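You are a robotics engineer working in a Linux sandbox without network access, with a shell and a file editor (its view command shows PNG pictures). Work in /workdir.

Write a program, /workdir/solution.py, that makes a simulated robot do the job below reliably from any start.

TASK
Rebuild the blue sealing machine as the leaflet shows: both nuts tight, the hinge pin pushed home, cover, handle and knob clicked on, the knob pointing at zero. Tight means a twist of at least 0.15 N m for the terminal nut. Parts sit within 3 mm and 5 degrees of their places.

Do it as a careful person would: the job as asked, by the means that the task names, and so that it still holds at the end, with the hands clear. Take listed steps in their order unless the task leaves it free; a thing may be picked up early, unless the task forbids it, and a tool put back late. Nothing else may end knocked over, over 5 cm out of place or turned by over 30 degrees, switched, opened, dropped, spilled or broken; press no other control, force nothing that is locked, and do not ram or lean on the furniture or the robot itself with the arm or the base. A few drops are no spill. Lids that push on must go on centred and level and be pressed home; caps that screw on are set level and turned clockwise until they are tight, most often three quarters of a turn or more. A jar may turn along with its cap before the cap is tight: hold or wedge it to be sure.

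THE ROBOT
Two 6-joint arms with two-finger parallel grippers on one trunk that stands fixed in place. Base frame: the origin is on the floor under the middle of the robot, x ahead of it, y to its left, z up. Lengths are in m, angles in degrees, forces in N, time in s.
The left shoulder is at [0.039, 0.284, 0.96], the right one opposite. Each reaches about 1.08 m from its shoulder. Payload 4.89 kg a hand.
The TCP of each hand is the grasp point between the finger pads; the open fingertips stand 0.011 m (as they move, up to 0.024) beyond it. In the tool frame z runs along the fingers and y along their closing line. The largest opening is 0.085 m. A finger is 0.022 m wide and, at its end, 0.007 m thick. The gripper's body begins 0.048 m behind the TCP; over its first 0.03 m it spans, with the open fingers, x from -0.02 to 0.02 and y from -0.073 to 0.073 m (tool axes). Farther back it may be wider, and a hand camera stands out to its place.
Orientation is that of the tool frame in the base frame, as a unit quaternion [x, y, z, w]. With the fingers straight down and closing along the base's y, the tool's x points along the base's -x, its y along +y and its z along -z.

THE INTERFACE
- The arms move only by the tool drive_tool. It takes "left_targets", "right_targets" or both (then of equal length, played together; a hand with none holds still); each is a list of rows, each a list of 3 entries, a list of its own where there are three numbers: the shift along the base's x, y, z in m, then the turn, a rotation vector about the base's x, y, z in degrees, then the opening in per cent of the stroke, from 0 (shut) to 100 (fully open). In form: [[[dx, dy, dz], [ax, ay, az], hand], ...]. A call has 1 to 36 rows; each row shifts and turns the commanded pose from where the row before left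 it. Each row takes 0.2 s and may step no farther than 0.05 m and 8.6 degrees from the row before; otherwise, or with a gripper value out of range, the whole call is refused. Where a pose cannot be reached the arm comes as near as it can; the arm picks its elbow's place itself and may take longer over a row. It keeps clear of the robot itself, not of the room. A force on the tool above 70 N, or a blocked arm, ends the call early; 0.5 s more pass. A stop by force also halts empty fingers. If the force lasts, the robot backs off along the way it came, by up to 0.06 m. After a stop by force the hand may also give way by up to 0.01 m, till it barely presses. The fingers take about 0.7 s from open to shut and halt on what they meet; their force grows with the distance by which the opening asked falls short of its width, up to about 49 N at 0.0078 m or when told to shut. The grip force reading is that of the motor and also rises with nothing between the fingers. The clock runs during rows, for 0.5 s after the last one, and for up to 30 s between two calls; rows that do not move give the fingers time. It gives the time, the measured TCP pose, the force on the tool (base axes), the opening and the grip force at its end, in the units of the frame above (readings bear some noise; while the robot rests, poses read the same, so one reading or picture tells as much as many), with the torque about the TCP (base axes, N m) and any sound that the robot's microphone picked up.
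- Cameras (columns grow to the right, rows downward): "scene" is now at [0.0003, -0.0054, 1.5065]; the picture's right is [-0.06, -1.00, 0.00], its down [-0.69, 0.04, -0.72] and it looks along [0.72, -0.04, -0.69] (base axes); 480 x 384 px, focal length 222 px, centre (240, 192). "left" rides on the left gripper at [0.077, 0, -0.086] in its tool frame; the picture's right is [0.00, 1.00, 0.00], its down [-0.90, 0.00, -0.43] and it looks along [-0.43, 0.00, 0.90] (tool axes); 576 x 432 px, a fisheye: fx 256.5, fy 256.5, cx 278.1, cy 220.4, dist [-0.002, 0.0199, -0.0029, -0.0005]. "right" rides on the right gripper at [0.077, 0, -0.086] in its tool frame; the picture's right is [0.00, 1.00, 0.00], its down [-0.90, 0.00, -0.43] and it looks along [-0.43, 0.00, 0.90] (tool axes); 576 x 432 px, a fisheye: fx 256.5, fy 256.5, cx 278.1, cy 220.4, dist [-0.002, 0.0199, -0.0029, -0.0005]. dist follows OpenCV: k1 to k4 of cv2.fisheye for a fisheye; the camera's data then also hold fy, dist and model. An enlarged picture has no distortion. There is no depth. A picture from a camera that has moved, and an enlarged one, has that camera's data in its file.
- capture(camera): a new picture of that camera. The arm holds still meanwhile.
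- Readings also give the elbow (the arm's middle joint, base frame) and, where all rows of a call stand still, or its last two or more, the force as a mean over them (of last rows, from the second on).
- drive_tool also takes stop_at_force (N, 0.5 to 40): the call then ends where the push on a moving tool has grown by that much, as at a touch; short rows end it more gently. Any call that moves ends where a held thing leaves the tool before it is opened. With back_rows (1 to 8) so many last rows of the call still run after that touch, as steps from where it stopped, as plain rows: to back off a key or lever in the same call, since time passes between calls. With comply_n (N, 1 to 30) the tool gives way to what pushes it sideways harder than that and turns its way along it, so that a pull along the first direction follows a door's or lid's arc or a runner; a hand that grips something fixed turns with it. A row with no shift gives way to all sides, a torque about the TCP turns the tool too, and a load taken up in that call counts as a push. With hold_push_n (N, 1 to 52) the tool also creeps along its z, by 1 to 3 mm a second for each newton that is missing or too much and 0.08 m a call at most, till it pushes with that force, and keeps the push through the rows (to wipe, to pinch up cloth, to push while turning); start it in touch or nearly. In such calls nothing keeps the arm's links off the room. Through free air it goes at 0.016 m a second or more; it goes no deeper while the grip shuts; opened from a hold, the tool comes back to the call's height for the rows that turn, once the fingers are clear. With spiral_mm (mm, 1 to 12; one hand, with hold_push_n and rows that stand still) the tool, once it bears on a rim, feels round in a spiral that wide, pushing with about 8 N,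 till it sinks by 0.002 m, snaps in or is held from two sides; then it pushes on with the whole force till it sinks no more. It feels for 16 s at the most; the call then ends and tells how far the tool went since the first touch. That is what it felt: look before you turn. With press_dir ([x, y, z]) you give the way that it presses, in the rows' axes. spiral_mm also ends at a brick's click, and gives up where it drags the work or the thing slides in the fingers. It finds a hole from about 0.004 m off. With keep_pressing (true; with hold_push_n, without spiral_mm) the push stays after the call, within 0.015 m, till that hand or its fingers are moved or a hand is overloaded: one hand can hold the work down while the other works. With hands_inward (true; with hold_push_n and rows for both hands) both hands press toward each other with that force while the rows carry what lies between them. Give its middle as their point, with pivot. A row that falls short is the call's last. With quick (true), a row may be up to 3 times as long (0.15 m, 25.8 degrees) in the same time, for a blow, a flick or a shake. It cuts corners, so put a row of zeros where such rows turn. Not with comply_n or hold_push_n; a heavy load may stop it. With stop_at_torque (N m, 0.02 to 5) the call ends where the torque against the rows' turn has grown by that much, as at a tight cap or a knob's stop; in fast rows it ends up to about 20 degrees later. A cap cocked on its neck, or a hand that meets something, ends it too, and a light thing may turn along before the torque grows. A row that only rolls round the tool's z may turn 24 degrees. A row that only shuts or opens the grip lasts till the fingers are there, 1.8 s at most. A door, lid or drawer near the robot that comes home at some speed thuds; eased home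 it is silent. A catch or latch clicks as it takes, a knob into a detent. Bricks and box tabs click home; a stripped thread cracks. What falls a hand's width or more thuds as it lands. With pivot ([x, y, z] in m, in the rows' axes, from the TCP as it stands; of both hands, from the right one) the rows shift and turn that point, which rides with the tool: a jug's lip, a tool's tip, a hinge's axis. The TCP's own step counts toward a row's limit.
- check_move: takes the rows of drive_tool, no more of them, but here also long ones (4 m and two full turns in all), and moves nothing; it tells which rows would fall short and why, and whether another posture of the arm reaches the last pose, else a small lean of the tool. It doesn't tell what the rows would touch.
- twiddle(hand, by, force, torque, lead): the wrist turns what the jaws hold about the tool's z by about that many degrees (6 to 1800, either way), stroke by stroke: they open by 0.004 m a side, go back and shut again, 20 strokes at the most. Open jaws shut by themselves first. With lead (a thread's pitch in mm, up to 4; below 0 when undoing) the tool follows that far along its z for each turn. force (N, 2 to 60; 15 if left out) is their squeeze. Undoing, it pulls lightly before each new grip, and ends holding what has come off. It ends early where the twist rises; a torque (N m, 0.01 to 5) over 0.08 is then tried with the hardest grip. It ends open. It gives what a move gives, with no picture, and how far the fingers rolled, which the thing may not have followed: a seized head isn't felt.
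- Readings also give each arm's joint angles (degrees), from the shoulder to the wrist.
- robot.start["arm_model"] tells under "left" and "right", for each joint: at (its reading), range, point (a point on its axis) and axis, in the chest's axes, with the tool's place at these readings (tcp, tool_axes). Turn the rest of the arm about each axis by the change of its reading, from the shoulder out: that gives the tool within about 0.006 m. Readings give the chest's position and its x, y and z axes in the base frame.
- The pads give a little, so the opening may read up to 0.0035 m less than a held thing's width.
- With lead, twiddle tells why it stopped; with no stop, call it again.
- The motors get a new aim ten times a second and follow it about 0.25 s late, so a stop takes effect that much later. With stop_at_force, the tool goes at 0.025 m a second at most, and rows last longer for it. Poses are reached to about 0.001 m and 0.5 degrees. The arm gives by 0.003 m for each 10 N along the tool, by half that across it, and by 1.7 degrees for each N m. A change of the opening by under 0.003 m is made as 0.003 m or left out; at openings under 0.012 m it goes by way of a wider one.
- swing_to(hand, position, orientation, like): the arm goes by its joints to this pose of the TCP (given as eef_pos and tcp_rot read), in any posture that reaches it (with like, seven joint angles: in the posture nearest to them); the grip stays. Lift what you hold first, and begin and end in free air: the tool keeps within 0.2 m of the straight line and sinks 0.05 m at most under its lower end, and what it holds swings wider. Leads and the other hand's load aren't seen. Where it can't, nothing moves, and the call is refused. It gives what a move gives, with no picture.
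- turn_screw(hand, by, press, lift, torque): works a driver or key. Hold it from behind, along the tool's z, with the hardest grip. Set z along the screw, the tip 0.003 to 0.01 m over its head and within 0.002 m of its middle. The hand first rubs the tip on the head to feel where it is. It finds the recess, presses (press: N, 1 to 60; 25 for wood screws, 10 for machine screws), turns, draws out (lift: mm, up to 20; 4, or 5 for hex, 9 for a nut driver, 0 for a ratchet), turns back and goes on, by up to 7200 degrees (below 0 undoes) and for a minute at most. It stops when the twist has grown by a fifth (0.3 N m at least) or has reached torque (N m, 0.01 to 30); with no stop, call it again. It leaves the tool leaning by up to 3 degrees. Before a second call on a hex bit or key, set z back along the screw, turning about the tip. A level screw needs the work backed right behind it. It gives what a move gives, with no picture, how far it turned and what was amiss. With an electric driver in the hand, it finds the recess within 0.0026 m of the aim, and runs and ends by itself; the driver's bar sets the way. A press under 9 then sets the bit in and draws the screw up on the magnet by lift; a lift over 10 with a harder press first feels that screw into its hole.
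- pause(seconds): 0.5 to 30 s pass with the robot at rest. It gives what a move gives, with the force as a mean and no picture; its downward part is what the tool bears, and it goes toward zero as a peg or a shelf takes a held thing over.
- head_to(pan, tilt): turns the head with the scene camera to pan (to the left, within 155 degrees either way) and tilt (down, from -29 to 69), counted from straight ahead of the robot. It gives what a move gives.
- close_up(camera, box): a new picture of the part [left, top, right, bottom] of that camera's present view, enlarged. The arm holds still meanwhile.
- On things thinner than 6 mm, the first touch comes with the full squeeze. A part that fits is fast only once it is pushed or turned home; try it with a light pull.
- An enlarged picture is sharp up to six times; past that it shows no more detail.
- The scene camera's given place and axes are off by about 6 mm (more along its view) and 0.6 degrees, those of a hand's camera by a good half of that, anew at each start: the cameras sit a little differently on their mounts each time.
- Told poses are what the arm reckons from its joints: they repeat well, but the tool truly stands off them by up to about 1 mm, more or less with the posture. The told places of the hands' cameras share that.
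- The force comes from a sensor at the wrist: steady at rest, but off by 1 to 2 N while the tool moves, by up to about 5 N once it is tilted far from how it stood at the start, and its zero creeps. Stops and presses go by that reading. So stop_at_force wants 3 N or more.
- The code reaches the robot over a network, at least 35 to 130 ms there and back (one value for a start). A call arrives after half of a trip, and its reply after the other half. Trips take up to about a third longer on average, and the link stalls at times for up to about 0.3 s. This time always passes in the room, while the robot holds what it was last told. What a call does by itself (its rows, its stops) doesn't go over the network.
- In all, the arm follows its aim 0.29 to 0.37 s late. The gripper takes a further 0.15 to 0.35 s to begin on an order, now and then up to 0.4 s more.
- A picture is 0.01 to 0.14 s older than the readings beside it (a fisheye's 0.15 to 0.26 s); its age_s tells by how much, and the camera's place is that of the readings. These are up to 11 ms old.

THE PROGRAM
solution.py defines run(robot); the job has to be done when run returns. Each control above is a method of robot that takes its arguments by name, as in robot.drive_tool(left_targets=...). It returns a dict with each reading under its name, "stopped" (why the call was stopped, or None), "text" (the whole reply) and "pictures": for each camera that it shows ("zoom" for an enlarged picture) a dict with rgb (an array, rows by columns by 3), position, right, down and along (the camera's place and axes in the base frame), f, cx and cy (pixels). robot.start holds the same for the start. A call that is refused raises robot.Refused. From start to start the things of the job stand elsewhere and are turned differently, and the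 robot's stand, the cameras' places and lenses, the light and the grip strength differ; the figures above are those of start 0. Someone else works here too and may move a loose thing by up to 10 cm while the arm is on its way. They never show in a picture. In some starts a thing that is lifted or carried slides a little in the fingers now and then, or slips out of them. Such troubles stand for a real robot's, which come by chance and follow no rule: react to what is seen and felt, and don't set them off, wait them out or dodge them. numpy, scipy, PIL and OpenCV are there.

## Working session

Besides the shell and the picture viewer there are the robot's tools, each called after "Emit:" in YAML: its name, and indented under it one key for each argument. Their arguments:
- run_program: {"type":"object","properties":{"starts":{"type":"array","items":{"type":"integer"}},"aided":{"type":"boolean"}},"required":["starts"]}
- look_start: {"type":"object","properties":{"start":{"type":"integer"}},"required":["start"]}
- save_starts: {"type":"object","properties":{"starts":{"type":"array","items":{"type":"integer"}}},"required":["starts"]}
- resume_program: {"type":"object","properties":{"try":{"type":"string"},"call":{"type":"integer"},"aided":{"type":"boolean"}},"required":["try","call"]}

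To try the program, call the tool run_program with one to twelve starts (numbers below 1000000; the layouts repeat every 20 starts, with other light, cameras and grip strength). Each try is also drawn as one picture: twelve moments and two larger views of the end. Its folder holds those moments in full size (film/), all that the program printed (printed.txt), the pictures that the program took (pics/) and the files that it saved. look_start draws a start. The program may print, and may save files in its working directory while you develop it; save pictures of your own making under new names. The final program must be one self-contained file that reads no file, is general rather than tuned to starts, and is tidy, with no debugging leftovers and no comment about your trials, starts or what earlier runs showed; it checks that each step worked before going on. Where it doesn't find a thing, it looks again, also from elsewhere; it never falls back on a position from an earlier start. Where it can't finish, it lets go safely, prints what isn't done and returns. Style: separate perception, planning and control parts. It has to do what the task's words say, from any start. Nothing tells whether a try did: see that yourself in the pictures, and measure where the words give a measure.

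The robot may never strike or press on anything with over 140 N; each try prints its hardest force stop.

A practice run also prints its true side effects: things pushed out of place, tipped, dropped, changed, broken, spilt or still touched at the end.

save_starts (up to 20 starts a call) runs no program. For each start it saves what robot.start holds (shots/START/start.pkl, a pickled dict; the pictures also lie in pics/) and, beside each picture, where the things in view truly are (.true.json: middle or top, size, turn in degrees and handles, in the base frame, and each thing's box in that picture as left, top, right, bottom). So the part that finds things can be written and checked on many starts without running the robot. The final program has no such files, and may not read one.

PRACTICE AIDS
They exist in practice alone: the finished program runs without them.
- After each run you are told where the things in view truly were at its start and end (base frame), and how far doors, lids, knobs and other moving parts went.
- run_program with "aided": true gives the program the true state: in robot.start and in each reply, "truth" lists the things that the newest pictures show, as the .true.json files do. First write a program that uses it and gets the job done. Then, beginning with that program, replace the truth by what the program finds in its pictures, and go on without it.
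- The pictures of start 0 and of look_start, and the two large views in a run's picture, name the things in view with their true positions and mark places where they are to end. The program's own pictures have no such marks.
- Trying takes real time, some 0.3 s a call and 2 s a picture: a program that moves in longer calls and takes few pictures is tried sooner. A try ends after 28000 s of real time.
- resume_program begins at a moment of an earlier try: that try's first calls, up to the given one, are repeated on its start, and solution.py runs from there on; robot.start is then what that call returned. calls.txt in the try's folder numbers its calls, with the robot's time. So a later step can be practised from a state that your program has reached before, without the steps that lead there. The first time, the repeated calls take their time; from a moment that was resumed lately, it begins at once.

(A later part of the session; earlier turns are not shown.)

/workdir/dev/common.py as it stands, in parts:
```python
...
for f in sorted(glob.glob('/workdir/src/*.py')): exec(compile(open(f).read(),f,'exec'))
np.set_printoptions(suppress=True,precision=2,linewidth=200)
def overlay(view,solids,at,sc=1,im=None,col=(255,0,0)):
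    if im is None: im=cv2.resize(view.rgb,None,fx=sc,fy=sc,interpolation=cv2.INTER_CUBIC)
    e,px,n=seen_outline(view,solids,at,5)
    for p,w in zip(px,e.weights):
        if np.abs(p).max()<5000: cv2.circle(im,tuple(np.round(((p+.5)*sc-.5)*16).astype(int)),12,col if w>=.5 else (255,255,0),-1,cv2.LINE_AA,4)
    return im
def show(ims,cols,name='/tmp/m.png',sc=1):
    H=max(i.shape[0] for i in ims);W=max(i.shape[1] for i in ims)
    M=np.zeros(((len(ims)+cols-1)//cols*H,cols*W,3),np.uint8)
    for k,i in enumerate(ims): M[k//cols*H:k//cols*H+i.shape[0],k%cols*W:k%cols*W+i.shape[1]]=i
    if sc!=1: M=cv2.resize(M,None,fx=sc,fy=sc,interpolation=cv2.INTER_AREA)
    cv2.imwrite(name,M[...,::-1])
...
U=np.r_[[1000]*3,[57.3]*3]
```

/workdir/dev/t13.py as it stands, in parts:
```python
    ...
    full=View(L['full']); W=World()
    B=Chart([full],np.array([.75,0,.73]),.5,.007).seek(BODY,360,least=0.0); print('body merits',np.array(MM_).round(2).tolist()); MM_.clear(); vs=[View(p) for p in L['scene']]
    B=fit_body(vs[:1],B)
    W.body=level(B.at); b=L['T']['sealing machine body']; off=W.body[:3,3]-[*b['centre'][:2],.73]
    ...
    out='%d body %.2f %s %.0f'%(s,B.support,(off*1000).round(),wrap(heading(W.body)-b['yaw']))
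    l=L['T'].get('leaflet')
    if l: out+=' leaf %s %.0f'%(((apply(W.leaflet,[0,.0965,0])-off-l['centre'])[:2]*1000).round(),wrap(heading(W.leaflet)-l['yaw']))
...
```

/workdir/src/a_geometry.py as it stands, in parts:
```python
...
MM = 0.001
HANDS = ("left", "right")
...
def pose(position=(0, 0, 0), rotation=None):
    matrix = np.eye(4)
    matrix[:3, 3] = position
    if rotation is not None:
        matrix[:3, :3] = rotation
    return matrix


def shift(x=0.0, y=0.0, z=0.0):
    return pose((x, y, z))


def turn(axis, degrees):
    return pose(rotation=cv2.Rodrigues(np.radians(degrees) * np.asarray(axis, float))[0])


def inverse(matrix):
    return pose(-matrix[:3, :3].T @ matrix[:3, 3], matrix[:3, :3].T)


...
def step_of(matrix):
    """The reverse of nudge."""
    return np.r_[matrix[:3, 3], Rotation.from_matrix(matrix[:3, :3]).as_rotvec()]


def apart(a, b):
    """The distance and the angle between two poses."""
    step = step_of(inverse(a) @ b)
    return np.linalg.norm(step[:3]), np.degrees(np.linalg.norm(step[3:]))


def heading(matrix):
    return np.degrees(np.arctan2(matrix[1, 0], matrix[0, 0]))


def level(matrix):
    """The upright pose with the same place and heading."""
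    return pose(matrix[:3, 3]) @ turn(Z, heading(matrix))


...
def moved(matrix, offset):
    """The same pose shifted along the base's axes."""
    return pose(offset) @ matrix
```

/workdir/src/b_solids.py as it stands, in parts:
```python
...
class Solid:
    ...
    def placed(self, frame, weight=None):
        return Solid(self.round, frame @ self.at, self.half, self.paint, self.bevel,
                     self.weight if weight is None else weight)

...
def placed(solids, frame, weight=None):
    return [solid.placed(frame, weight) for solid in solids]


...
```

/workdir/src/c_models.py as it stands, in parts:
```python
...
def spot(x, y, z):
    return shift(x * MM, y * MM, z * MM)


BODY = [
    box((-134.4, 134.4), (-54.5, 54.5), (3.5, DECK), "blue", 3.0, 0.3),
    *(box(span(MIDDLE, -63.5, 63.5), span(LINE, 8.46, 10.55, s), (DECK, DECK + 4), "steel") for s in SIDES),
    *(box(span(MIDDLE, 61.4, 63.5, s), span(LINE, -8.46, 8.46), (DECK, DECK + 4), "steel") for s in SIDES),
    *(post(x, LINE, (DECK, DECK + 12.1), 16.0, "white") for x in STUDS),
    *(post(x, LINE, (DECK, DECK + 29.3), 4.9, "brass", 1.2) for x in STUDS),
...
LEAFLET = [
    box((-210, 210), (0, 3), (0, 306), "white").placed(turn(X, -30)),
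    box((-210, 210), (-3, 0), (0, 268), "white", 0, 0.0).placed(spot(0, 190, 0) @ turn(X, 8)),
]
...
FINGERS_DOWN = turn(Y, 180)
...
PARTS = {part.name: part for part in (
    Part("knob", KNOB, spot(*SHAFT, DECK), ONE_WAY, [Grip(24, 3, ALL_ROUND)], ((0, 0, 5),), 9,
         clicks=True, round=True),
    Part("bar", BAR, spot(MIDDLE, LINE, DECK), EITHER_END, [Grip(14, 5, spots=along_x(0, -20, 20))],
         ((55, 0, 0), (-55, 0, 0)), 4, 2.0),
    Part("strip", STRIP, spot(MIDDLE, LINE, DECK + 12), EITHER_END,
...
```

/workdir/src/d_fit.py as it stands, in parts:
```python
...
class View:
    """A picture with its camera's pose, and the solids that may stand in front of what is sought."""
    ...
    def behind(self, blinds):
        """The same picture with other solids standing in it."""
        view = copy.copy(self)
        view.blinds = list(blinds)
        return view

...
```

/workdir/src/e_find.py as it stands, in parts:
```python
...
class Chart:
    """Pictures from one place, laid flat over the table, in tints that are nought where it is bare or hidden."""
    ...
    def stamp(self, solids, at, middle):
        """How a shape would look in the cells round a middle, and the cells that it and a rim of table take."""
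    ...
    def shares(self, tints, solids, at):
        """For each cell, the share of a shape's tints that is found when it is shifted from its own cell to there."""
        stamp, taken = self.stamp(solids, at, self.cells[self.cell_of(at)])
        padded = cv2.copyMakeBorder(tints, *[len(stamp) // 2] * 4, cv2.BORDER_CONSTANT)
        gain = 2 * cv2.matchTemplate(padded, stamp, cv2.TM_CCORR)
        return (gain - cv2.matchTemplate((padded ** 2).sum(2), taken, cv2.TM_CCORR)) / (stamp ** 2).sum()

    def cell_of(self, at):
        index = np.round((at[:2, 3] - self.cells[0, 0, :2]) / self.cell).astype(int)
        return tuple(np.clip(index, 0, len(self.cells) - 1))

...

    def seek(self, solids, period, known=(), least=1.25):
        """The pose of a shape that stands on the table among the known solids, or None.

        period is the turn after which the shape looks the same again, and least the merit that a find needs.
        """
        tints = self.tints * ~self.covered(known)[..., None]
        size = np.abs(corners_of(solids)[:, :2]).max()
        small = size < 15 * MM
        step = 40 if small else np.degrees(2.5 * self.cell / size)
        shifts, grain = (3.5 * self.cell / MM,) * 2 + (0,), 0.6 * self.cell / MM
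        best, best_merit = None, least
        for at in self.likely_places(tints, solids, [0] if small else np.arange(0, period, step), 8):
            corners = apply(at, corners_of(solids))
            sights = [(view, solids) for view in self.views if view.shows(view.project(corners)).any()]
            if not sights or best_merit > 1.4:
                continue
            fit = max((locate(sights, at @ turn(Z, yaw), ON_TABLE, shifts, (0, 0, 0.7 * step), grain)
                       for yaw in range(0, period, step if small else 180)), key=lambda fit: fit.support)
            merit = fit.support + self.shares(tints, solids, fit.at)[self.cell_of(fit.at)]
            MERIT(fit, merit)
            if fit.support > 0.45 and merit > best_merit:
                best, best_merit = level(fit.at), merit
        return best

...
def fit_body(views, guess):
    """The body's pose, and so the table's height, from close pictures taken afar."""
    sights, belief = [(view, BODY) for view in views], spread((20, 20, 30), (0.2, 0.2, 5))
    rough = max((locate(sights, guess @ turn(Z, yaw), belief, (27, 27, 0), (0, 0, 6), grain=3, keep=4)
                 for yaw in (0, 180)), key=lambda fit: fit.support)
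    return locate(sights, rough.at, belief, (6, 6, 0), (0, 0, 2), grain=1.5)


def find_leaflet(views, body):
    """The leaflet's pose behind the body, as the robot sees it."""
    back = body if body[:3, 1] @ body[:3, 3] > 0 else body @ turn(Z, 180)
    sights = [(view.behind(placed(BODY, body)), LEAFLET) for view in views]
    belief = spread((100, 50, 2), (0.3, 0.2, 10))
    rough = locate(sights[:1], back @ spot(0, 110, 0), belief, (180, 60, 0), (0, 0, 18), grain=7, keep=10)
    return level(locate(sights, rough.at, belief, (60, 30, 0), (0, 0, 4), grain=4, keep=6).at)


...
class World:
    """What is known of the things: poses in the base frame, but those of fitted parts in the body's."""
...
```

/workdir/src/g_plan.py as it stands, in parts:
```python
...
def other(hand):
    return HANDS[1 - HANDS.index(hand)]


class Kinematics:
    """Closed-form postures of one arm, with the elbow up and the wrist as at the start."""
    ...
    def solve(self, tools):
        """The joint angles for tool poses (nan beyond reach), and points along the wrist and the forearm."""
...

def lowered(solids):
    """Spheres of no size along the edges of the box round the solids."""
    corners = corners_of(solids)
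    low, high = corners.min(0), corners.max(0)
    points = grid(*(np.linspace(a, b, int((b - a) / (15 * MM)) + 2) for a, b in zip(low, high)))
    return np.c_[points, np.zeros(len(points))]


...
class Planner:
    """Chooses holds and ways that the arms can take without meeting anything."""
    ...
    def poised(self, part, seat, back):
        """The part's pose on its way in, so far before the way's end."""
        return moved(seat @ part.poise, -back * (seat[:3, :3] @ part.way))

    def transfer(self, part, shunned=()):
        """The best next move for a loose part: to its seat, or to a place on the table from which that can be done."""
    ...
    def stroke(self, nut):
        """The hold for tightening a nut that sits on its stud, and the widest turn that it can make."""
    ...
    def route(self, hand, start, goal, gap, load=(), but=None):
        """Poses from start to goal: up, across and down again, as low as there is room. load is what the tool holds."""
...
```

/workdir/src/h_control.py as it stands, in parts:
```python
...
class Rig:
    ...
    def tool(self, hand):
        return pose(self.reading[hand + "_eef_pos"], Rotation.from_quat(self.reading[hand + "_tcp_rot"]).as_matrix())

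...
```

View /tmp/m.png

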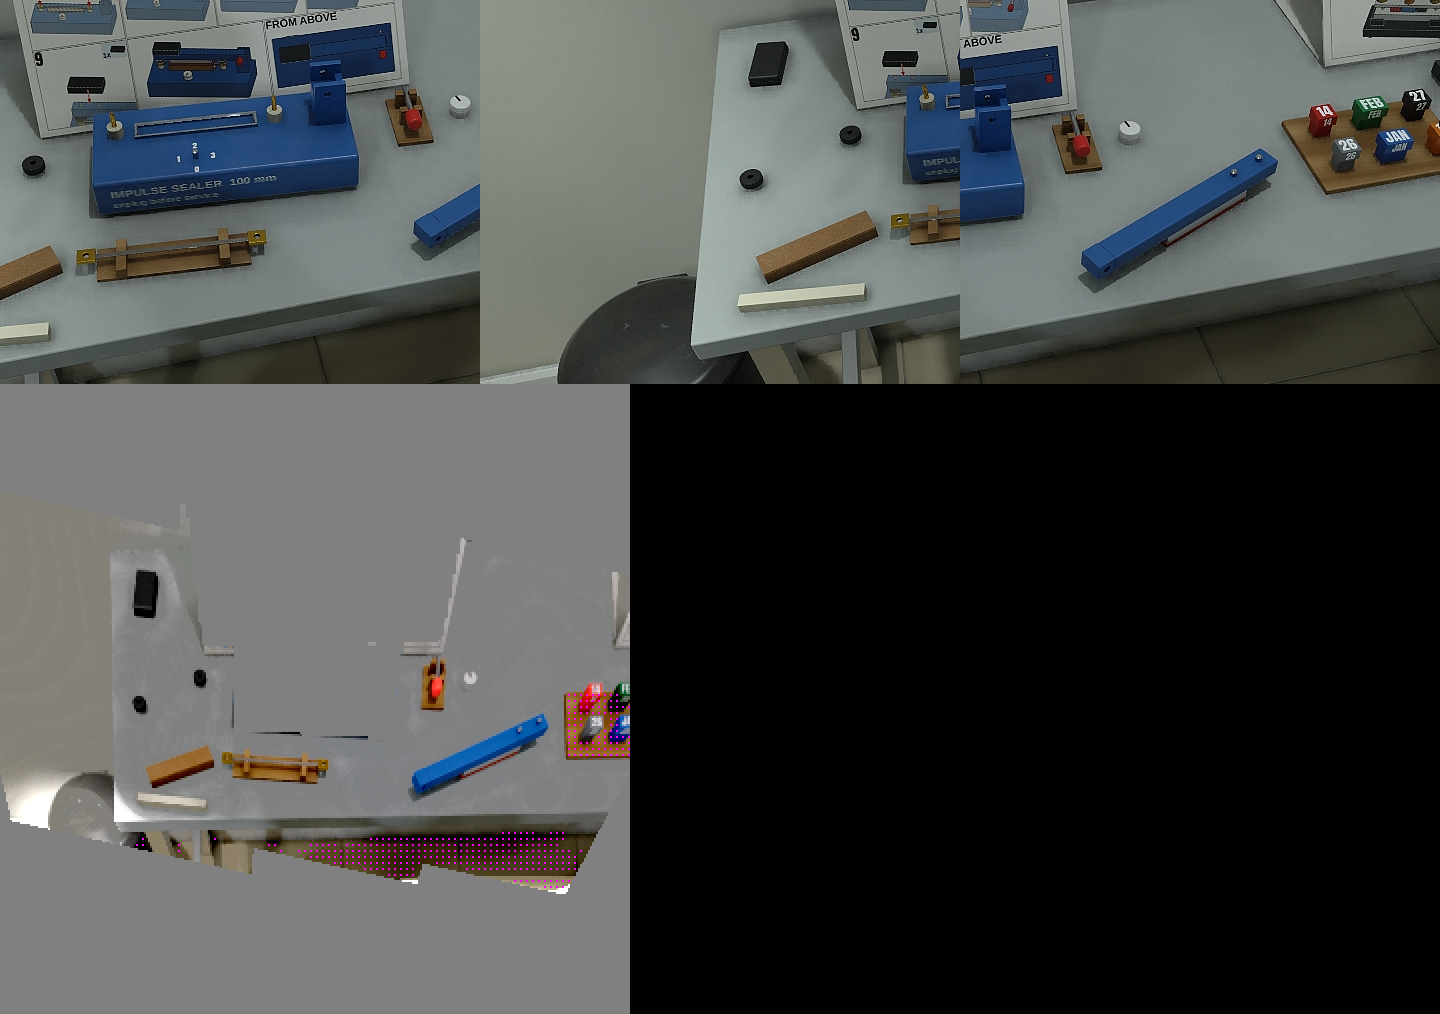

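```bash
cd /workdir && python3 - <<'E'
s=open('src/e_find.py').read()
old=s[s.index("        gain = 2 * cv2.matchTemplate(padded, stamp, cv2.TM_CCORR)"):s.index("    def cell_of")]
new='''        misfit = (cv2.matchTemplate((padded ** 2).sum(2), taken, cv2.TM_CCORR)
                  - 2 * cv2.matchTemplate(padded, stamp, cv2.TM_CCORR) + (stamp ** 2).sum())
        glare = cv2.matchTemplate(padded[..., 0], taken, cv2.TM_CCORR) - stamp[..., 0].sum()
        return 1 - (misfit - glare ** 2 / taken.sum()) / ((stamp ** 2).sum() - stamp[..., 0].sum() ** 2 / taken.sum())

'''
s=s.replace(old,new)
open('src/e_find.py','w').write(s)
s=open('dev/t13.py').read()
s=s.replace("; print('body merits',np.array(MM_).round(2).tolist()); MM_.clear()","").replace("    B=Chart([full]","    MM_.clear(); B=Chart([full]").replace("    B=fit_body(vs[:1],B)","    bm=sorted(MM_)[::-1][:2]; B=fit_body(vs[:1],B)").replace("    l=L['T'].get('leaflet')","    out+=' bm '+'/'.join('%.0f'%(m*10) for m,_ in bm); l=L['T'].get('leaflet')")
open('dev/t13.py','w').write(s)
E
(OMP_NUM_THREADS=1 python3 dev/t13.py 0 1 2 3 4 > /tmp/a.txt 2>&1 & OMP_NUM_THREADS=1 python3 dev/t13.py 5 6 7 8 9 > /tmp/b.txt 2>&1; wait); cat /tmp/a.txt /tmp/b.txt
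```

```text
0 body 0.82 [  5. -12.   3.] -1 bm 14/9 | arm 3 -1 17 | stri 1 -1 16 | bar 3 -1 17 | cove 5 -1 18 | hand 6 0 16 | pin 2 -1 16 | knob 4 -0 17 | firs 4 0 17 | seco 7 0 17 t 8 15
1 body 0.80 [ -7.   3. -10.] 1 bm 13/8 | arm 1 -0 18 | stri 1 0 16 | bar 1 0 16/11 | cove 0 -1 19 | hand 3 0 16 | pin 1 -0 16 | knob 0 4 16 | firs 0 0 17 | seco 0 0 17 t 8 15
2 body 0.82 [-3.  8. -2.] 0 bm 10/7 leaf [32. -8.] -0 | arm 2 0 18 | stri 0 0 16 | bar 0 0 18 | cove 1 0 19 | hand 1 0 16 | pin 1 0 18 | knob 1 -7 15 | firs 0 0 18 | seco 1 0 17 t 8 15
3 body 0.81 [-7. -6.  0.] 1 bm 12/8 | arm 4 1 17 | stri 1 1 16 | bar 3 0 18 | cove 4 0 18 | hand 7 0 16 | pin 5 -0 16 | knob 4 5 16 | firs 2 0 17 | seco 6 0 17 t 8 16
4 body 0.81 [  9.   3. -10.] 0 bm 12/10 | arm 1 1 17 | stri 2 0 16 | bar 3 0 18 | cove 2 0 18 | hand 2 1 15 | pin 1 -0 16 | knob 1 -1 14/6 | firs 1 0 18 | seco 1 0 17 t 8 26
5 body 0.81 [  1.   7. -13.] -0 bm 14/8 | arm 1 -1 18 | stri 0 0 16 | bar 1 0 14 | cove 1 0 19 | hand 1 -1 17 | pin 1 -1 16 | knob 1 -7 15 | firs 1 0 17 | seco 1 0 18 t 8 14
6 body 0.81 [ 0. -1.  0.] -1 bm 14 leaf [ 5. -1.] -1 | arm 1 -0 16 | stri 1 -1 16 | bar 1 0 17 | cove 1 -1 19 | hand 1 1 16 | pin 3 -1 15 | knob 2 -27 13/8 | firs 1 0 17 | seco 1 0 17 t 4 27
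7 body 0.82 [-7. -1. -7.] -0 bm 14/8 | arm 1 -0 16 | stri 1 -0 16 | bar 2 -1 18 | cove 4 -0 17 | hand 2 -1 17 | pin 2 -1 16 | knob 5 10 16 | firs 2 0 17 | seco 2 0 17 t 7 15
8 body 0.82 [ 6.  3. -6.] 0 bm 14/9 leaf [ 4. -0.] -1 | arm 1 -0 17 | stri 1 -0 15 | bar 1 -0 17 | cove 1 0 18 | hand 2 -0 16 | pin 2 -0 16 | knob 1 -29 16 | firs 1 0 18 | seco 1 0 17 t 8 17
9 body 0.79 [ 3.  5. -2.] 1 bm 14/8 leaf [1. 2.] 1 | arm 5 1 18 | stri 2 1 16 | bar 4 0 17 | cove 5 1 19 | hand 6 2 16 | pin NONE 12/5 | knob 3 -10 16 | firs 4 0 18 | seco 4 0 18 t 8 21
```

```bash
cd /workdir && sed -i 's/least=1.25/least=1.15/' src/e_find.py && cat > dev/t14.py <<'E'
exec(open('/workdir/dev/common.py').read())
def MERIT(*a): pass
ims=[]
for s in map(int,sys.argv[1:]):
    L=pickle.load(open('/workdir/runs/008_start%d/log.pkl'%s,'rb')); t0=time.time()
    full=View(L['full']); W=World()
    B=Chart([full],np.array([.75,0,.73]),.5,.007).seek(BODY,360,least=0.6); vs=[View(p) for p in L['scene']]
    B=level(fit_body(vs[:1],B).at)
    Lf=find_leaflet([full]+vs,B)
    print(step_of(inverse(B)@Lf)*U)
    ims.append(overlay(full.behind(placed(BODY,B)),LEAFLET,Lf,3)[150:750,300:1100])
show(ims,2)
E
python3 dev/t14.py 2 0 1 5
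```

```text
[ -6.96 107.62  -0.2    0.     0.     0.21]
[11.21 99.94  3.84  0.    0.   -6.3 ]
[  6.58 115.53  -1.36   0.     0.     4.58]
[-101.88  -89.48    3.65    0.      0.    175.92]
```

View /tmp/m.png

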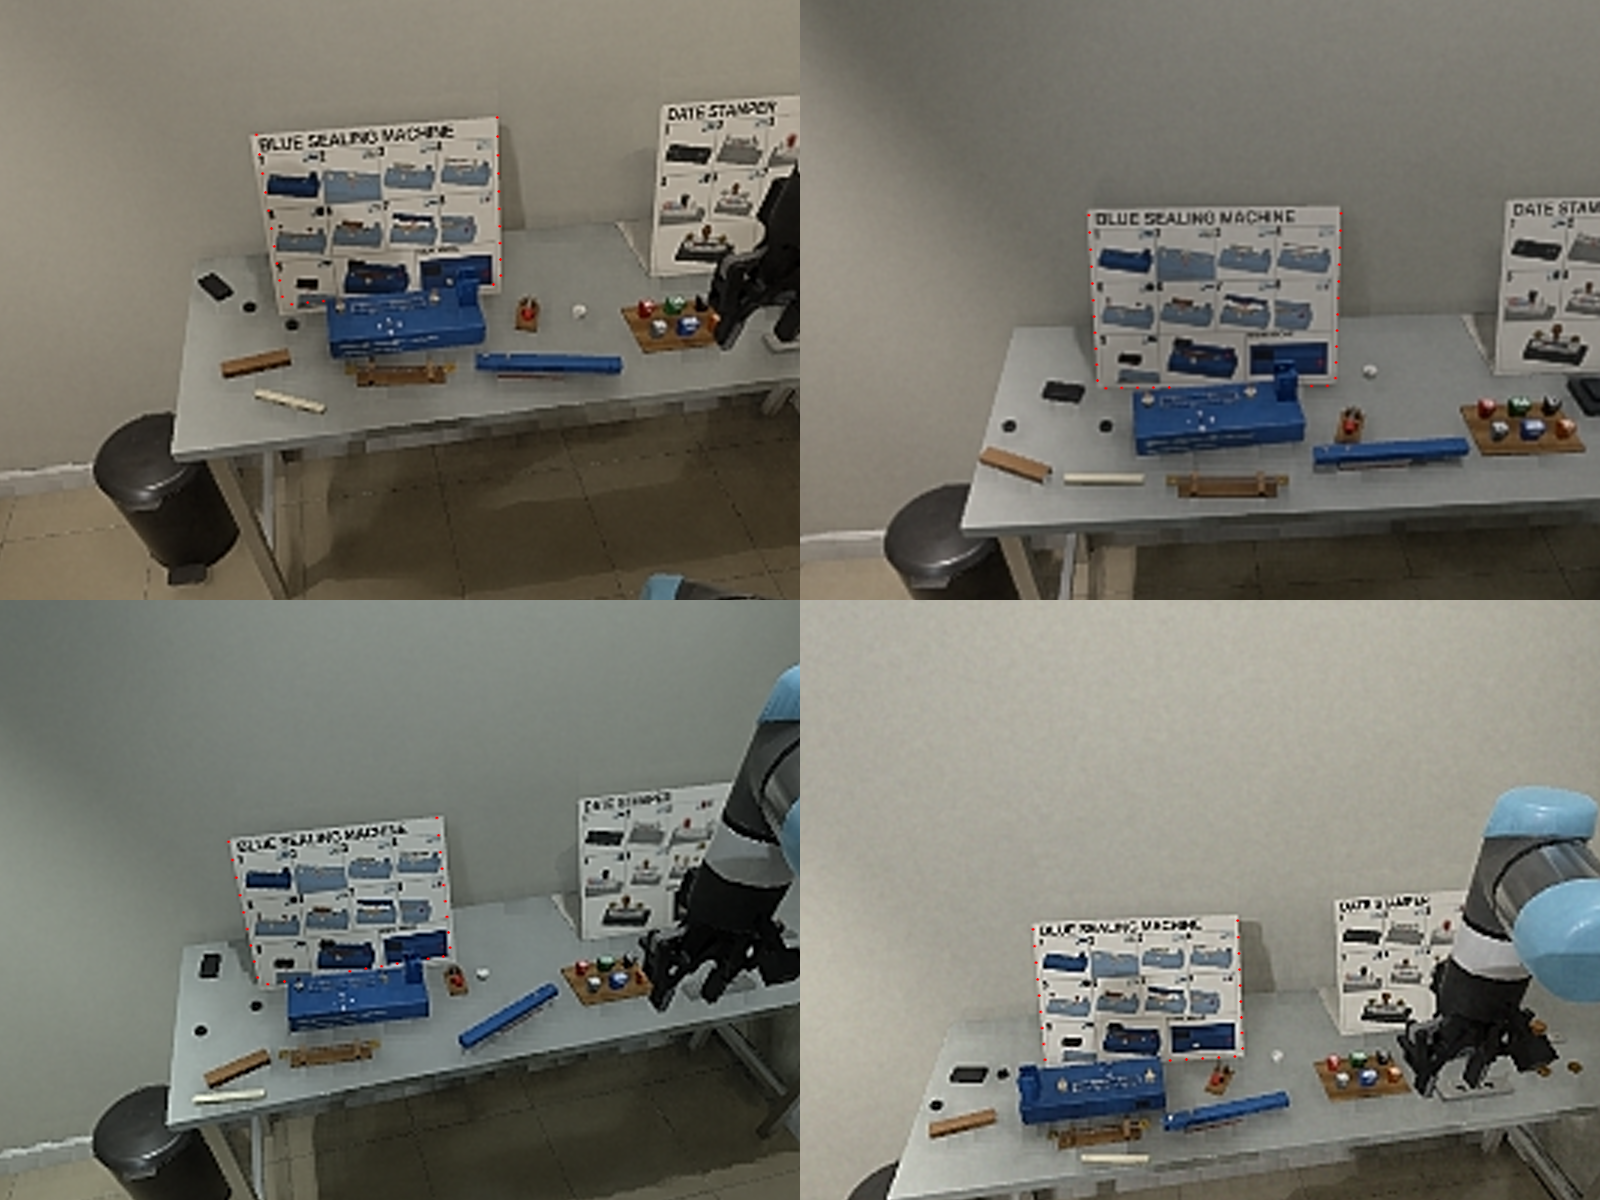

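```bash
cd /workdir && sed -i 's/sights = \[(view.behind(placed(BODY, body)), LEAFLET) for view in views\]/sights = [(view.behind(placed(BODY, body)), LEAFLET[:1]) for view in views]/' src/e_find.py && sed -i 's/LEAFLET,Lf,3)/LEAFLET[:1],Lf,3)/' dev/t14.py && cat >> dev/t14.py <<'E'
E
sed -i "s|    print(step_of(inverse(B)@Lf)\*U)|    T={t['name']:t for t in json.load(open('/workdir/shots/%d/pics/000_scene.true.json'%s))['things']}; b=L['T']['sealing machine body']; off=B[:3,3]-[*b['centre'][:2],.73]; print(s,step_of(inverse(B)@Lf)*U, apply(Lf,[0,.0965,0])-off, heading(Lf), [(t['centre'],t['yaw']) for t in list(T.values())+list(L['T'].values()) if 'leaflet'==t['name']][:1])|" dev/t14.py; sed -i 's/precision=2/precision=3/' dev/common.py;  python3 dev/t14.py 2 0 1 5 3 4 6 7 8 9; grep -h -i "leaflet" runs/008_start{0,1,3,4,5,7}/*.txt | head
```

```text
2 [-14.105  76.606   3.657   0.      0.      0.334] [ 0.968 -0.104  0.734] -90.21511153428214 [([0.967, -0.104, 0.863], -90.0)]
0 [ 12.264 100.743   5.112   0.      0.     -5.345] [ 0.99  -0.048  0.735] -91.71229176594481 []
1 [11.182 84.959  1.483  0.     0.     3.568] [ 0.974 -0.085  0.731] -89.82624196233395 []
5 [-101.929  -89.621    3.406    0.       0.     175.981] [ 0.985 -0.132  0.733] -100.47840377164145 []
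3 [-26.599  81.311   1.62    0.      0.      2.604] [ 0.971 -0.038  0.732] -84.78279644283035 []
4 [-18.965  75.685   5.213   0.      0.     -2.232] [ 0.944 -0.111  0.735] -94.79674447046229 []
6 [-22.317 104.999   0.512   0.      0.      3.526] [0.796 0.096 0.731] -41.01086807218074 [([0.791, 0.097, 0.863], -40.0)]
7 [-3.671 93.523  1.58   0.     0.    -1.496] [0.963 0.17  0.732] -86.93470283656099 []
8 [29.892 88.952  1.448  0.     0.    -3.015] [0.885 0.105 0.731] -40.840618752821825 [([0.881, 0.105, 0.863], -40.0)]
9 [  6.244 109.716   0.592   0.      0.     -5.411] [0.951 0.105 0.731] -48.419691112834954 [([0.948, 0.103, 0.863], -49.0)]
```

```bash
cd /workdir && cat dev/kin.py && python3 - <<'E'
import pickle,json,glob
S=pickle.load(open('shots/0/start.pkl','rb'))
print(S.keys()); print(json.dumps(S['arm_model']))
for s in range(20):
    names=set()
    for f in glob.glob('shots/%d/pics/*.true.json'%s):
        names|={t['name']+('%.2f'%t['centre'][0] if 'nut' in t['name'] else '') for t in json.load(open(f))['things']}
    print(s,len(names),sorted(n.split()[-1] for n in names))
E
```

```text
class Kinematics:
    """Closed-form joint angles of one arm, elbow up and wrist as at the start."""

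    def __init__(self, start, hand):
        model = start["arm_model"][hand]
        points = np.array(model["point"]) + start["chest position"]
        axes = np.array(model["axis"])
        tcp = np.array(model["tcp"]) + start["chest position"]
        across = axes[1]
        in_plane = lambda v: np.linalg.norm(v - (v @ across) * across)
        self.base = points[0]
        self.side = -axes[0][2]
        self.upper = in_plane(points[3] - points[1])
        self.fore = in_plane(points[4] - points[3])
        self.offset = (points[5] - self.base) @ across
        self.neck = abs((tcp - points[5]) @ axes[5])
        self.hand = abs((tcp - points[5]) @ axes[6])
        self.limits = np.delete(np.array(model["range"]), 2, axis=0)

    def solve(self, tool):
        along = tool[:3, 2]
        wrist = tool[:3, 3] - self.hand * along - self.base
        radius = np.hypot(wrist[0], wrist[1])
        if radius < 2 * abs(self.offset):
            return None
        pan = np.arctan2(wrist[1], wrist[0]) - np.arcsin(self.offset / radius)
        ahead = np.array([np.cos(pan), np.sin(pan), 0.0])
        across = np.array([-ahead[1], ahead[0], 0.0])
        neck = unit(np.cross(along, across))
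        end = wrist - self.neck * neck
        out, up = end @ ahead, end[2]
        cosine = (out ** 2 + up ** 2 - self.upper ** 2 - self.fore ** 2) / (2 * self.upper * self.fore)
        if abs(cosine) >= 1:
            return None
        elbow = np.arccos(cosine)
        lift = np.arctan2(out, up) - np.arctan2(self.fore * np.sin(elbow), self.upper + self.fore * cosine)
        pitch = lift + elbow + np.pi / 2 - np.arctan2(neck @ ahead, neck[2])
        swing = np.arccos(-self.side * (along @ across))
        roll = self.side * np.arctan2(-(tool[:3, 1] @ neck), -(tool[:3, 0] @ neck))
        return np.degrees([-self.side * pan, lift, elbow, pitch, swing, roll])
dict_keys(['stopped', 'text', 'time', 'left_eef_pos', 'left_tcp_rot', 'left_force', 'left_torque', 'left_finger_gap', 'left_grasp_force', 'left_joint angles', 'left_elbow', 'right_eef_pos', 'right_tcp_rot', 'right_force', 'right_torque', 'right_finger_gap', 'right_grasp_force', 'right_joint angles', 'right_elbow', 'chest position', 'chest axes', 'head pan, tilt', 'pictures', 'arm_model'])
{"left": {"at": [8.88, 13.67, 0.0, 84.56, 98.29, 90.06, 8.89], "range": [[-170.0, 170.0], [-95.0, 112.0], [0.0, 0.0], [2.0, 164.0], [-66.0, 273.0], [-170.0, 170.0], [-175.0, 175.0]], "point": [[0.06, 0.42, 0.0], [0.0387, 0.2837, 0.0], [0.0387, 0.2837, 0.0], [0.1581, 0.3976, 0.413], [0.5414, 0.3377, 0.3569], [0.5218, 0.2122, 0.3569], [0.6208, 0.1968, 0.257]], "axis": [[0.0, 0.0, -1.0], [0.1544, 0.988, 0.0], [0.0, 0.0, 0.0], [0.1544, 0.988, 0.0], [-0.1544, -0.988, 0.0], [0.988, -0.1544, 0.0011], [-0.0012, -0.0008, 1.0]], "slides": [false, false, false, false, false, false, false], "tcp": [0.6209, 0.1969, 0.115], "tool_axes": [[-1.0, -0.0001, -0.0012], [-0.0001, 1.0, 0.0008], [0.0012, 0.0008, -1.0]]}, "right": {"at": [6.99, -2.25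, 0.0, 99.87, 97.51, 89.95, 7.07], "range": [[-170.0, 170.0], [-95.0, 112.0], [0.0, 0.0], [2.0, 164.0], [-66.0, 273.0], [-170.0, 170.0], [-175.0, 175.0]], "point": [[0.06, -0.42, 0.0], [0.0432, -0.283, 0.0], [0.0432, -0.283, 0.0], [0.0426, -0.4151, 0.4247], [0.4283, -0.3678, 0.3727], [0.4128, -0.2418, 0.3727], [0.5119, -0.2295, 0.2725]], "axis": [[0.0, 0.0, 1.0], [-0.1216, 0.9926, 0.0], [0.0, 0.0, 0.0], [-0.1216, 0.9926, 0.0], [0.1216, -0.9926, 0.0], [-0.9926, -0.1216, 0.0019], [-0.002, 0.0006, -1.0]], "slides": [false, false, false, false, false, false, false], "tcp": [0.5116, -0.2295, 0.1305], "tool_axes": [[-1.0, 0.0014, 0.002], [0.0014, 1.0, 0.0006], [-0.002, 0.0006, -1.0]]}}
0 11 ['arm', 'bar', 'body', 'cover', 'handle', 'knob', 'nut0.80', 'pin', 'rest', 'rest', 'strip']
1 11 ['arm', 'bar', 'body', 'cover', 'handle', 'knob', 'nut0.79', 'nut0.83', 'pin', 'rest', 'strip']
2 15 ['arm', 'bar', 'block', 'block', 'body', 'cover', 'handle', 'knob', 'leaflet', 'nut0.84', 'nut0.90', 'pin', 'rest', 'rest', 'strip']
3 15 ['arm', 'bar', 'block', 'block', 'block', 'body', 'cover', 'handle', 'knob', 'nut0.66', 'nut0.79', 'pin', 'rest', 'rest', 'strip']
4 15 ['arm', 'bar', 'block', 'block', 'block', 'body', 'cover', 'handle', 'knob', 'nut0.79', 'nut0.87', 'pin', 'rest', 'rest', 'strip']
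5 15 ['arm', 'bar', 'block', 'block', 'block', 'board', 'body', 'cover', 'handle', 'knob', 'nut0.87', 'nut0.93', 'pin', 'rest', 'strip']
6 13 ['arm', 'bar', 'body', 'cover', 'handle', 'knob', 'leaflet', 'nut0.49', 'nut0.50', 'pin', 'rest', 'rest', 'strip']
7 15 ['arm', 'bar', 'block', 'block', 'block', 'body', 'cover', 'handle', 'knob', 'nut0.78', 'nut0.79', 'pin', 'rest', 'rest', 'strip']
8 13 ['arm', 'bar', 'body', 'cover', 'handle', 'knob', 'leaflet', 'nut0.57', 'nut0.60', 'pin', 'rest', 'rest', 'strip']
9 12 ['arm', 'bar', 'body', 'cover', 'handle', 'knob', 'leaflet', 'nut0.67', 'nut0.71', 'pin', 'rest', 'strip']
10 11 ['arm', 'bar', 'body', 'cover', 'handle', 'knob', 'nut0.61', 'nut0.69', 'pin', 'rest', 'strip']
11 15 ['arm', 'bar', 'block', 'block', 'block', 'board', 'body', 'cover', 'handle', 'knob', 'nut0.83', 'nut0.88', 'pin', 'rest', 'strip']
12 10 ['arm', 'bar', 'body', 'cover', 'handle', 'knob', 'nut0.80', 'pin', 'rest', 'strip']
13 14 ['arm', 'bar', 'block', 'block', 'block', 'body', 'cover', 'handle', 'knob', 'nut0.71', 'nut0.91', 'pin', 'rest', 'strip']
14 13 ['arm', 'bar', 'body', 'cover', 'handle', 'knob', 'leaflet', 'nut0.44', 'nut0.57', 'pin', 'rest', 'rest', 'strip']
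15 12 ['arm', 'bar', 'body', 'cover', 'handle', 'knob', 'nut0.79', 'nut0.96', 'pin', 'rest', 'rest', 'strip']
16 11 ['arm', 'bar', 'body', 'cover', 'handle', 'knob', 'nut0.89', 'nut0.90', 'pin', 'rest', 'strip']
17 14 ['arm', 'bar', 'block', 'block', 'body', 'cover', 'handle', 'knob', 'nut0.84', 'nut1.01', 'pin', 'rest', 'rest', 'strip']
18 15 ['arm', 'bar', 'block', 'block', 'block', 'body', 'cover', 'handle', 'knob', 'nut0.76', 'nut0.77', 'pin', 'rest', 'rest', 'strip']
19 15 ['arm', 'bar', 'block', 'block', 'block', 'body', 'cover', 'handle', 'knob', 'nut0.75', 'nut0.91', 'pin', 'rest', 'rest', 'strip']
```

```bash
cd /workdir && sed -i 's/def lowered(solids)/def frame_points(solids)/; s/lowered(/frame_points(/g' src/g_plan.py && sed -i '/MERIT(fit, merit)/d' src/e_find.py && cat > dev/worlds.py <<'E'
exec(open('/workdir/dev/common.py').read())
N={'knob':'knob','bar':'insulating bar','cover':'cover','handle':'handle','arm':'pressing','strip':'heating','pin':'hinge pin'}
out={}
for s in range(20):
    S=pickle.load(open('/workdir/shots/%d/start.pkl'%s,'rb')); T={}
    for f in glob.glob('/workdir/shots/%d/pics/*.true.json'%s):
        for t in json.load(open(f))['things']: T[t['name']+('%.2f %.2f'%tuple(t['centre'][:2]) if 'nut' in t['name'] else '')]=t
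    P=lambda t:shift(t['centre'][0],t['centre'][1],.73)@turn(Z,t['yaw'])
    W=World(); W.body=P(T['sealing machine body']); W.trodden.append(W.body[:3,3])
    if 'leaflet' in T: W.leaflet=P(T['leaflet'])@spot(0,-96.5,0)
    else: W.leaflet=find_leaflet([View(S['pictures']['scene'])],W.body)
    nuts=[t for k,t in T.items() if 'nut' in k]; nuts=nuts+[dict(centre=np.add(nuts[0]['centre'],[-.04,.09,0]),yaw=0)]
    for n,p in PARTS.items():
        t=nuts.pop(0) if 'nut' in n else next(t for k,t in T.items() if N[n] in k and 'rest' not in k)
        W.loose[n]=P(t)@spot(0,0,p.raised); W.trodden.append(P(t)[:3,3])
        if p.rest: W.rests[n]=P(t)
    out[s]=(W.__dict__,{k:v for k,v in S.items() if k!='pictures'})
    print(s,W.body[:2,3],heading(W.body).round(),step_of(inverse(W.body)@W.leaflet)[[0,1,5]]*U[[0,1,5]])
pickle.dump(out,open('/workdir/dev/worlds.pkl','wb'))
E
python3 dev/worlds.py
cat > dev/t15.py <<'E'
exec(open('/workdir/dev/common.py').read())
Ws=pickle.load(open('/workdir/dev/worlds.pkl','rb'))
for s in (0,1,5):
    S=Ws[s][1]
    for h in HANDS:
        K=Kinematics(S,h); T=pose(S[h+'_eef_pos'],Rotation.from_quat(S[h+'_tcp_rot']).as_matrix())
        print(K.solve(T[None])[0][0],S[h+'_joint angles'])
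L=pickle.load(open('/workdir/runs/005_start14/log.pkl','rb'))
print(type(L),L[0].keys() if isinstance(L,list) else L.keys())
E
python3 dev/t15.py
```

```text
0 [ 0.792 -0.039] -85.0 [ 26.86  108.861  -6.909]
1 [ 0.793 -0.069] -94.0 [ 8.216 65.775  3.782]
2 [ 0.795 -0.117] -91.0 [-14.316  75.262   1.   ]
3 [ 0.795 -0.077] -88.0 [-23.393  77.645   2.886]
4 [ 0.771 -0.118] -93.0 [-24.423  73.254  -2.08 ]
5 [ 0.812 -0.003] 84.0 [-75.505 -97.611 163.983]
6 [ 0.675 -0.067] -44.0 [-23.749 102.287   4.   ]
7 [0.774 0.154] -85.0 [-3.907 77.986 -3.02 ]
8 [ 0.744 -0.02 ] -38.0 [27.632 86.406 -2.   ]
9 [ 0.799 -0.035] -44.0 [  2.908 106.64   -5.   ]
10 [ 0.817 -0.078] -47.0 [-47.575  92.682  -1.537]
11 [ 0.882 -0.09 ] -100.0 [-24.623  64.801   5.819]
12 [ 0.778 -0.141] 88.0 [  62.021 -108.21  -177.077]
13 [ 0.872 -0.081] -92.0 [-16.949 107.352   7.159]
14 [ 0.676 -0.016] -39.0 [30.599 83.914  1.   ]
15 [ 0.847 -0.008] -94.0 [ 8.485 80.747  1.857]
16 [0.86  0.032] -91.0 [-42.25   99.229   0.515]
17 [0.847 0.076] -82.0 [ 9.264 87.535 -5.729]
18 [ 0.785 -0.031] -84.0 [-39.608  97.033  -2.112]
19 [ 0.849 -0.072] -99.0 [-18.263  79.591   0.952]
[ 8.86  13.639 84.593 98.345 90.018  8.86 ] [8.9, 13.7, 0.0, 84.6, 98.3, 90.1, 8.9]
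[ 7.011 -2.228 99.881 97.538 89.986  7.126] [7.0, -2.2, 0.0, 99.9, 97.5, 90.0, 7.1]
[ -1.025  11.672  95.355 107.027  90.     -1.025] [-1.0, 11.6, 0.0, 95.4, 107.1, 90.0, -1.1]
[10.255  0.943 96.273 97.216 90.    10.598] [10.2, 1.0, 0.0, 96.3, 97.2, 90.0, 10.5]
[ -0.677   7.923  95.366 103.289  90.     -0.677] [-0.7, 7.9, 0.0, 95.4, 103.4, 90.0, -0.7]
[-4.004 18.394 80.333 98.727 90.    -4.004] [-4.0, 18.4, 0.0, 80.3, 98.7, 90.0, -4.0]Traceback (most recent call last):
  File "/workdir/dev/t15.py", line 9, in <module>
    print(type(L),L[0].keys() if isinstance(L,list) else L.keys())
                                                         ^^^^^^
AttributeError: 'tuple' object has no attribute 'keys'
```

```bash
cd /workdir && cat > dev/t15.py <<'E'
exec(open('/workdir/dev/common.py').read())
Ws=pickle.load(open('/workdir/dev/worlds.pkl','rb'))
def fk(S,h,q):
    m=S['arm_model'][h]; T=pose(np.array(m['tcp'])+S['chest position'],np.array(m['tool_axes']).T); q=np.insert(q,2,0)
    for k in range(6,-1,-1):
        p=np.array(m['point'][k])+S['chest position']; T=pose(p)@turn(m['axis'][k],q[k]-m['at'][k])@pose(-p)@T
    return T
if sys.argv[1]=='fk':
  S=Ws[0][1]; rng=np.random.default_rng(0)
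  for h in HANDS:
    K=Kinematics(S,h); e=[]
    for k in range(200):
        T=pose(rng.uniform((.5,-.3,.74),(.95,.3,1)))@turn(Z,rng.uniform(0,360))@FINGERS_DOWN@turn(Y,rng.uniform(-45,45))
        q=K.solve(T[None])[0][0]
        if np.isfinite(q).all(): e.append(apart(fk(S,h,q),T))
    print(h,len(e),np.max(e,0))
  sys.exit()
for s in map(int,sys.argv[1:]):
    d,S=Ws[s]; W=World(**copy.deepcopy(d)); P=Planner(S,W); t0=time.time(); out='%d:'%s; at=dict(PARKED)
    def go(h,goal,gap,load=(),but=None):
        global out
        o=other(h)
        if at[o] is not PARKED[o]:
            if P.route(o,at[o],PARKED[o],.04) is None: out+=' NOPARK'
            at[o]=PARKED[o]
        r=P.route(h,at[h],goal,gap,load,but)
        if r is None: out+=' NOROUTE'
        at[h]=goal
    desc=lambda H,T:'%s%d/%d/e%d'%(H.hand[0].upper(),round(np.degrees(np.arcsin(H.tool[:3,2]@H.anchor[:3,0]))),round(heading(H.anchor)),P.arms[H.hand].solve(T[None])[0][0,2])
    for n,p in PARTS.items():
        out+=' | '+n[:4]
        for k in range(3):
            T=P.transfer(p)
            if T is None: out+=' NONE'; break
            H=T.hold; go(H.hand,moved(T.source@H.tool,LIFT*Z),H.open_gap)
            load=placed(p.solids,inverse(H.tool))
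            if T.stage is not None:
                go(H.hand,moved(T.stage@T.alike@H.tool,LIFT*Z),H.width,load,n); W.loose[n]=T.stage; out+=' stage '+desc(H,T.source@H.tool); continue
            seat=W.body@p.seat@T.alike
            go(H.hand,P.poised(p,W.body@p.seat,p.depth*MM+HOVER)@T.alike@H.tool,H.width,load,n); out+=' '+desc(H,seat@H.tool)
            at[H.hand]=moved(seat@H.tool,LIFT*Z)
            break
        del W.loose[n]; W.fitted[n]=p.seat
        if 'nut' in n:
            r=P.stroke(p)
            if r is None: out+=' NOSTROKE'
            else: out+=' s%d %s'%(r[1],desc(r[0],W.body@p.seat@r[0].tool)); go(r[0].hand,moved(W.body@p.seat@r[0].tool,LIFT*Z),.04)
    print(out,'t%.0f'%(time.time()-t0),flush=True)
E
python3 dev/t15.py fk; (OMP_NUM_THREADS=1 timeout 550 python3 dev/t15.py 0 1 2 3 4 5 6 7 8 9 > /tmp/a.txt 2>&1 & OMP_NUM_THREADS=1 timeout 550 python3 dev/t15.py 10 11 12 13 14 15 16 17 18 19 > /tmp/b.txt 2>&1; wait); cat /tmp/a.txt /tmp/b.txt
```

```text
left 140 [0.    0.007]
right 145 [0.    0.006]
0: | knob R0/45/e61 | bar R0/0/e48 | stri NONE | firs L0/0/e58 s120 L0/-150/e58 | seco L10/0/e42 s120 R0/-120/e57 | cove L0/0/e44 | arm R0/180/e52 | pin R0/90/e69 | hand L0/0/e53 t7
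1: | knob R0/0/e63 | bar R0/0/e51 | stri NONE | firs L0/0/e48 s120 L0/-135/e48 | seco L20/0/e52 s120 R0/-105/e62 | cove R0/0/e51 | arm R0/180/e56 | pin R0/90/e74 | hand L20/0/e55 t8
2: | knob R0/0/e68 | bar R0/0/e57 | stri NONE | firs L10/0/e53 s120 R0/-105/e44 | seco R10/0/e61 s120 R0/-120/e65 | cove R10/0/e63 | arm R0/180/e61 | pin R0/90/e76 | hand L20/0/e51 t7
3: | knob R0/60/e64 | bar R0/0/e52 | stri NONE | firs L0/0/e50 s120 L0/-150/e50 | seco R0/0/e61 s120 R0/-120/e61 | cove L10/0/e45 | arm R0/180/e56 | pin R0/90/e72 | hand L10/0/e52 t8
Traceback (most recent call last):
  File "/workdir/dev/t15.py", line 33, in <module>
    T=P.transfer(p)
  File "/workdir/src/g_plan.py", line 199, in transfer
    options += self.stagings(part, source, ratings, care)
               ~~~~~~~~~~~~~^^^^^^^^^^^^^^^^^^^^^^^^^^^^^
  File "/workdir/src/g_plan.py", line 209, in stagings
    for stage in [pose(place) @ turn(Z, yaw) for place in self.free_places(part) for yaw in yaws]:
                                                          ~~~~~~~~~~~~~~~~^^^^^^
  File "/workdir/src/g_plan.py", line 226, in free_places
    rim = cv2.convexHull(np.array(world.trodden, np.float32)[:, :2])
cv2.error: OpenCV(4.12.0) /io/opencv/modules/imgproc/src/convhull.cpp:143: error: (-215:Assertion failed) total >= 0 && (depth == CV_32F || depth == CV_32S) in function 'convexHull'

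10: | knob R10/180/e61 | bar R0/0/e52 | stri NONE | firs L0/0/e61 s120 L0/0/e61 | seco R10/0/e52 s120 R10/135/e48 | cove R0/0/e52 | arm R0/180/e46 | pin R20/90/e69 | hand L30/90/e63 t8
Traceback (most recent call last):
  File "/workdir/dev/t15.py", line 33, in <module>
    T=P.transfer(p)
  File "/workdir/src/g_plan.py", line 199, in transfer
    options += self.stagings(part, source, ratings, care)
               ~~~~~~~~~~~~~^^^^^^^^^^^^^^^^^^^^^^^^^^^^^
  File "/workdir/src/g_plan.py", line 209, in stagings
    for stage in [pose(place) @ turn(Z, yaw) for place in self.free_places(part) for yaw in yaws]:
                                                          ~~~~~~~~~~~~~~~~^^^^^^
  File "/workdir/src/g_plan.py", line 226, in free_places
    rim = cv2.convexHull(np.array(world.trodden, np.float32)[:, :2])
cv2.error: OpenCV(4.12.0) /io/opencv/modules/imgproc/src/convhull.cpp:143: error: (-215:Assertion failed) total >= 0 && (depth == CV_32F || depth == CV_32S) in function 'convexHull'
```

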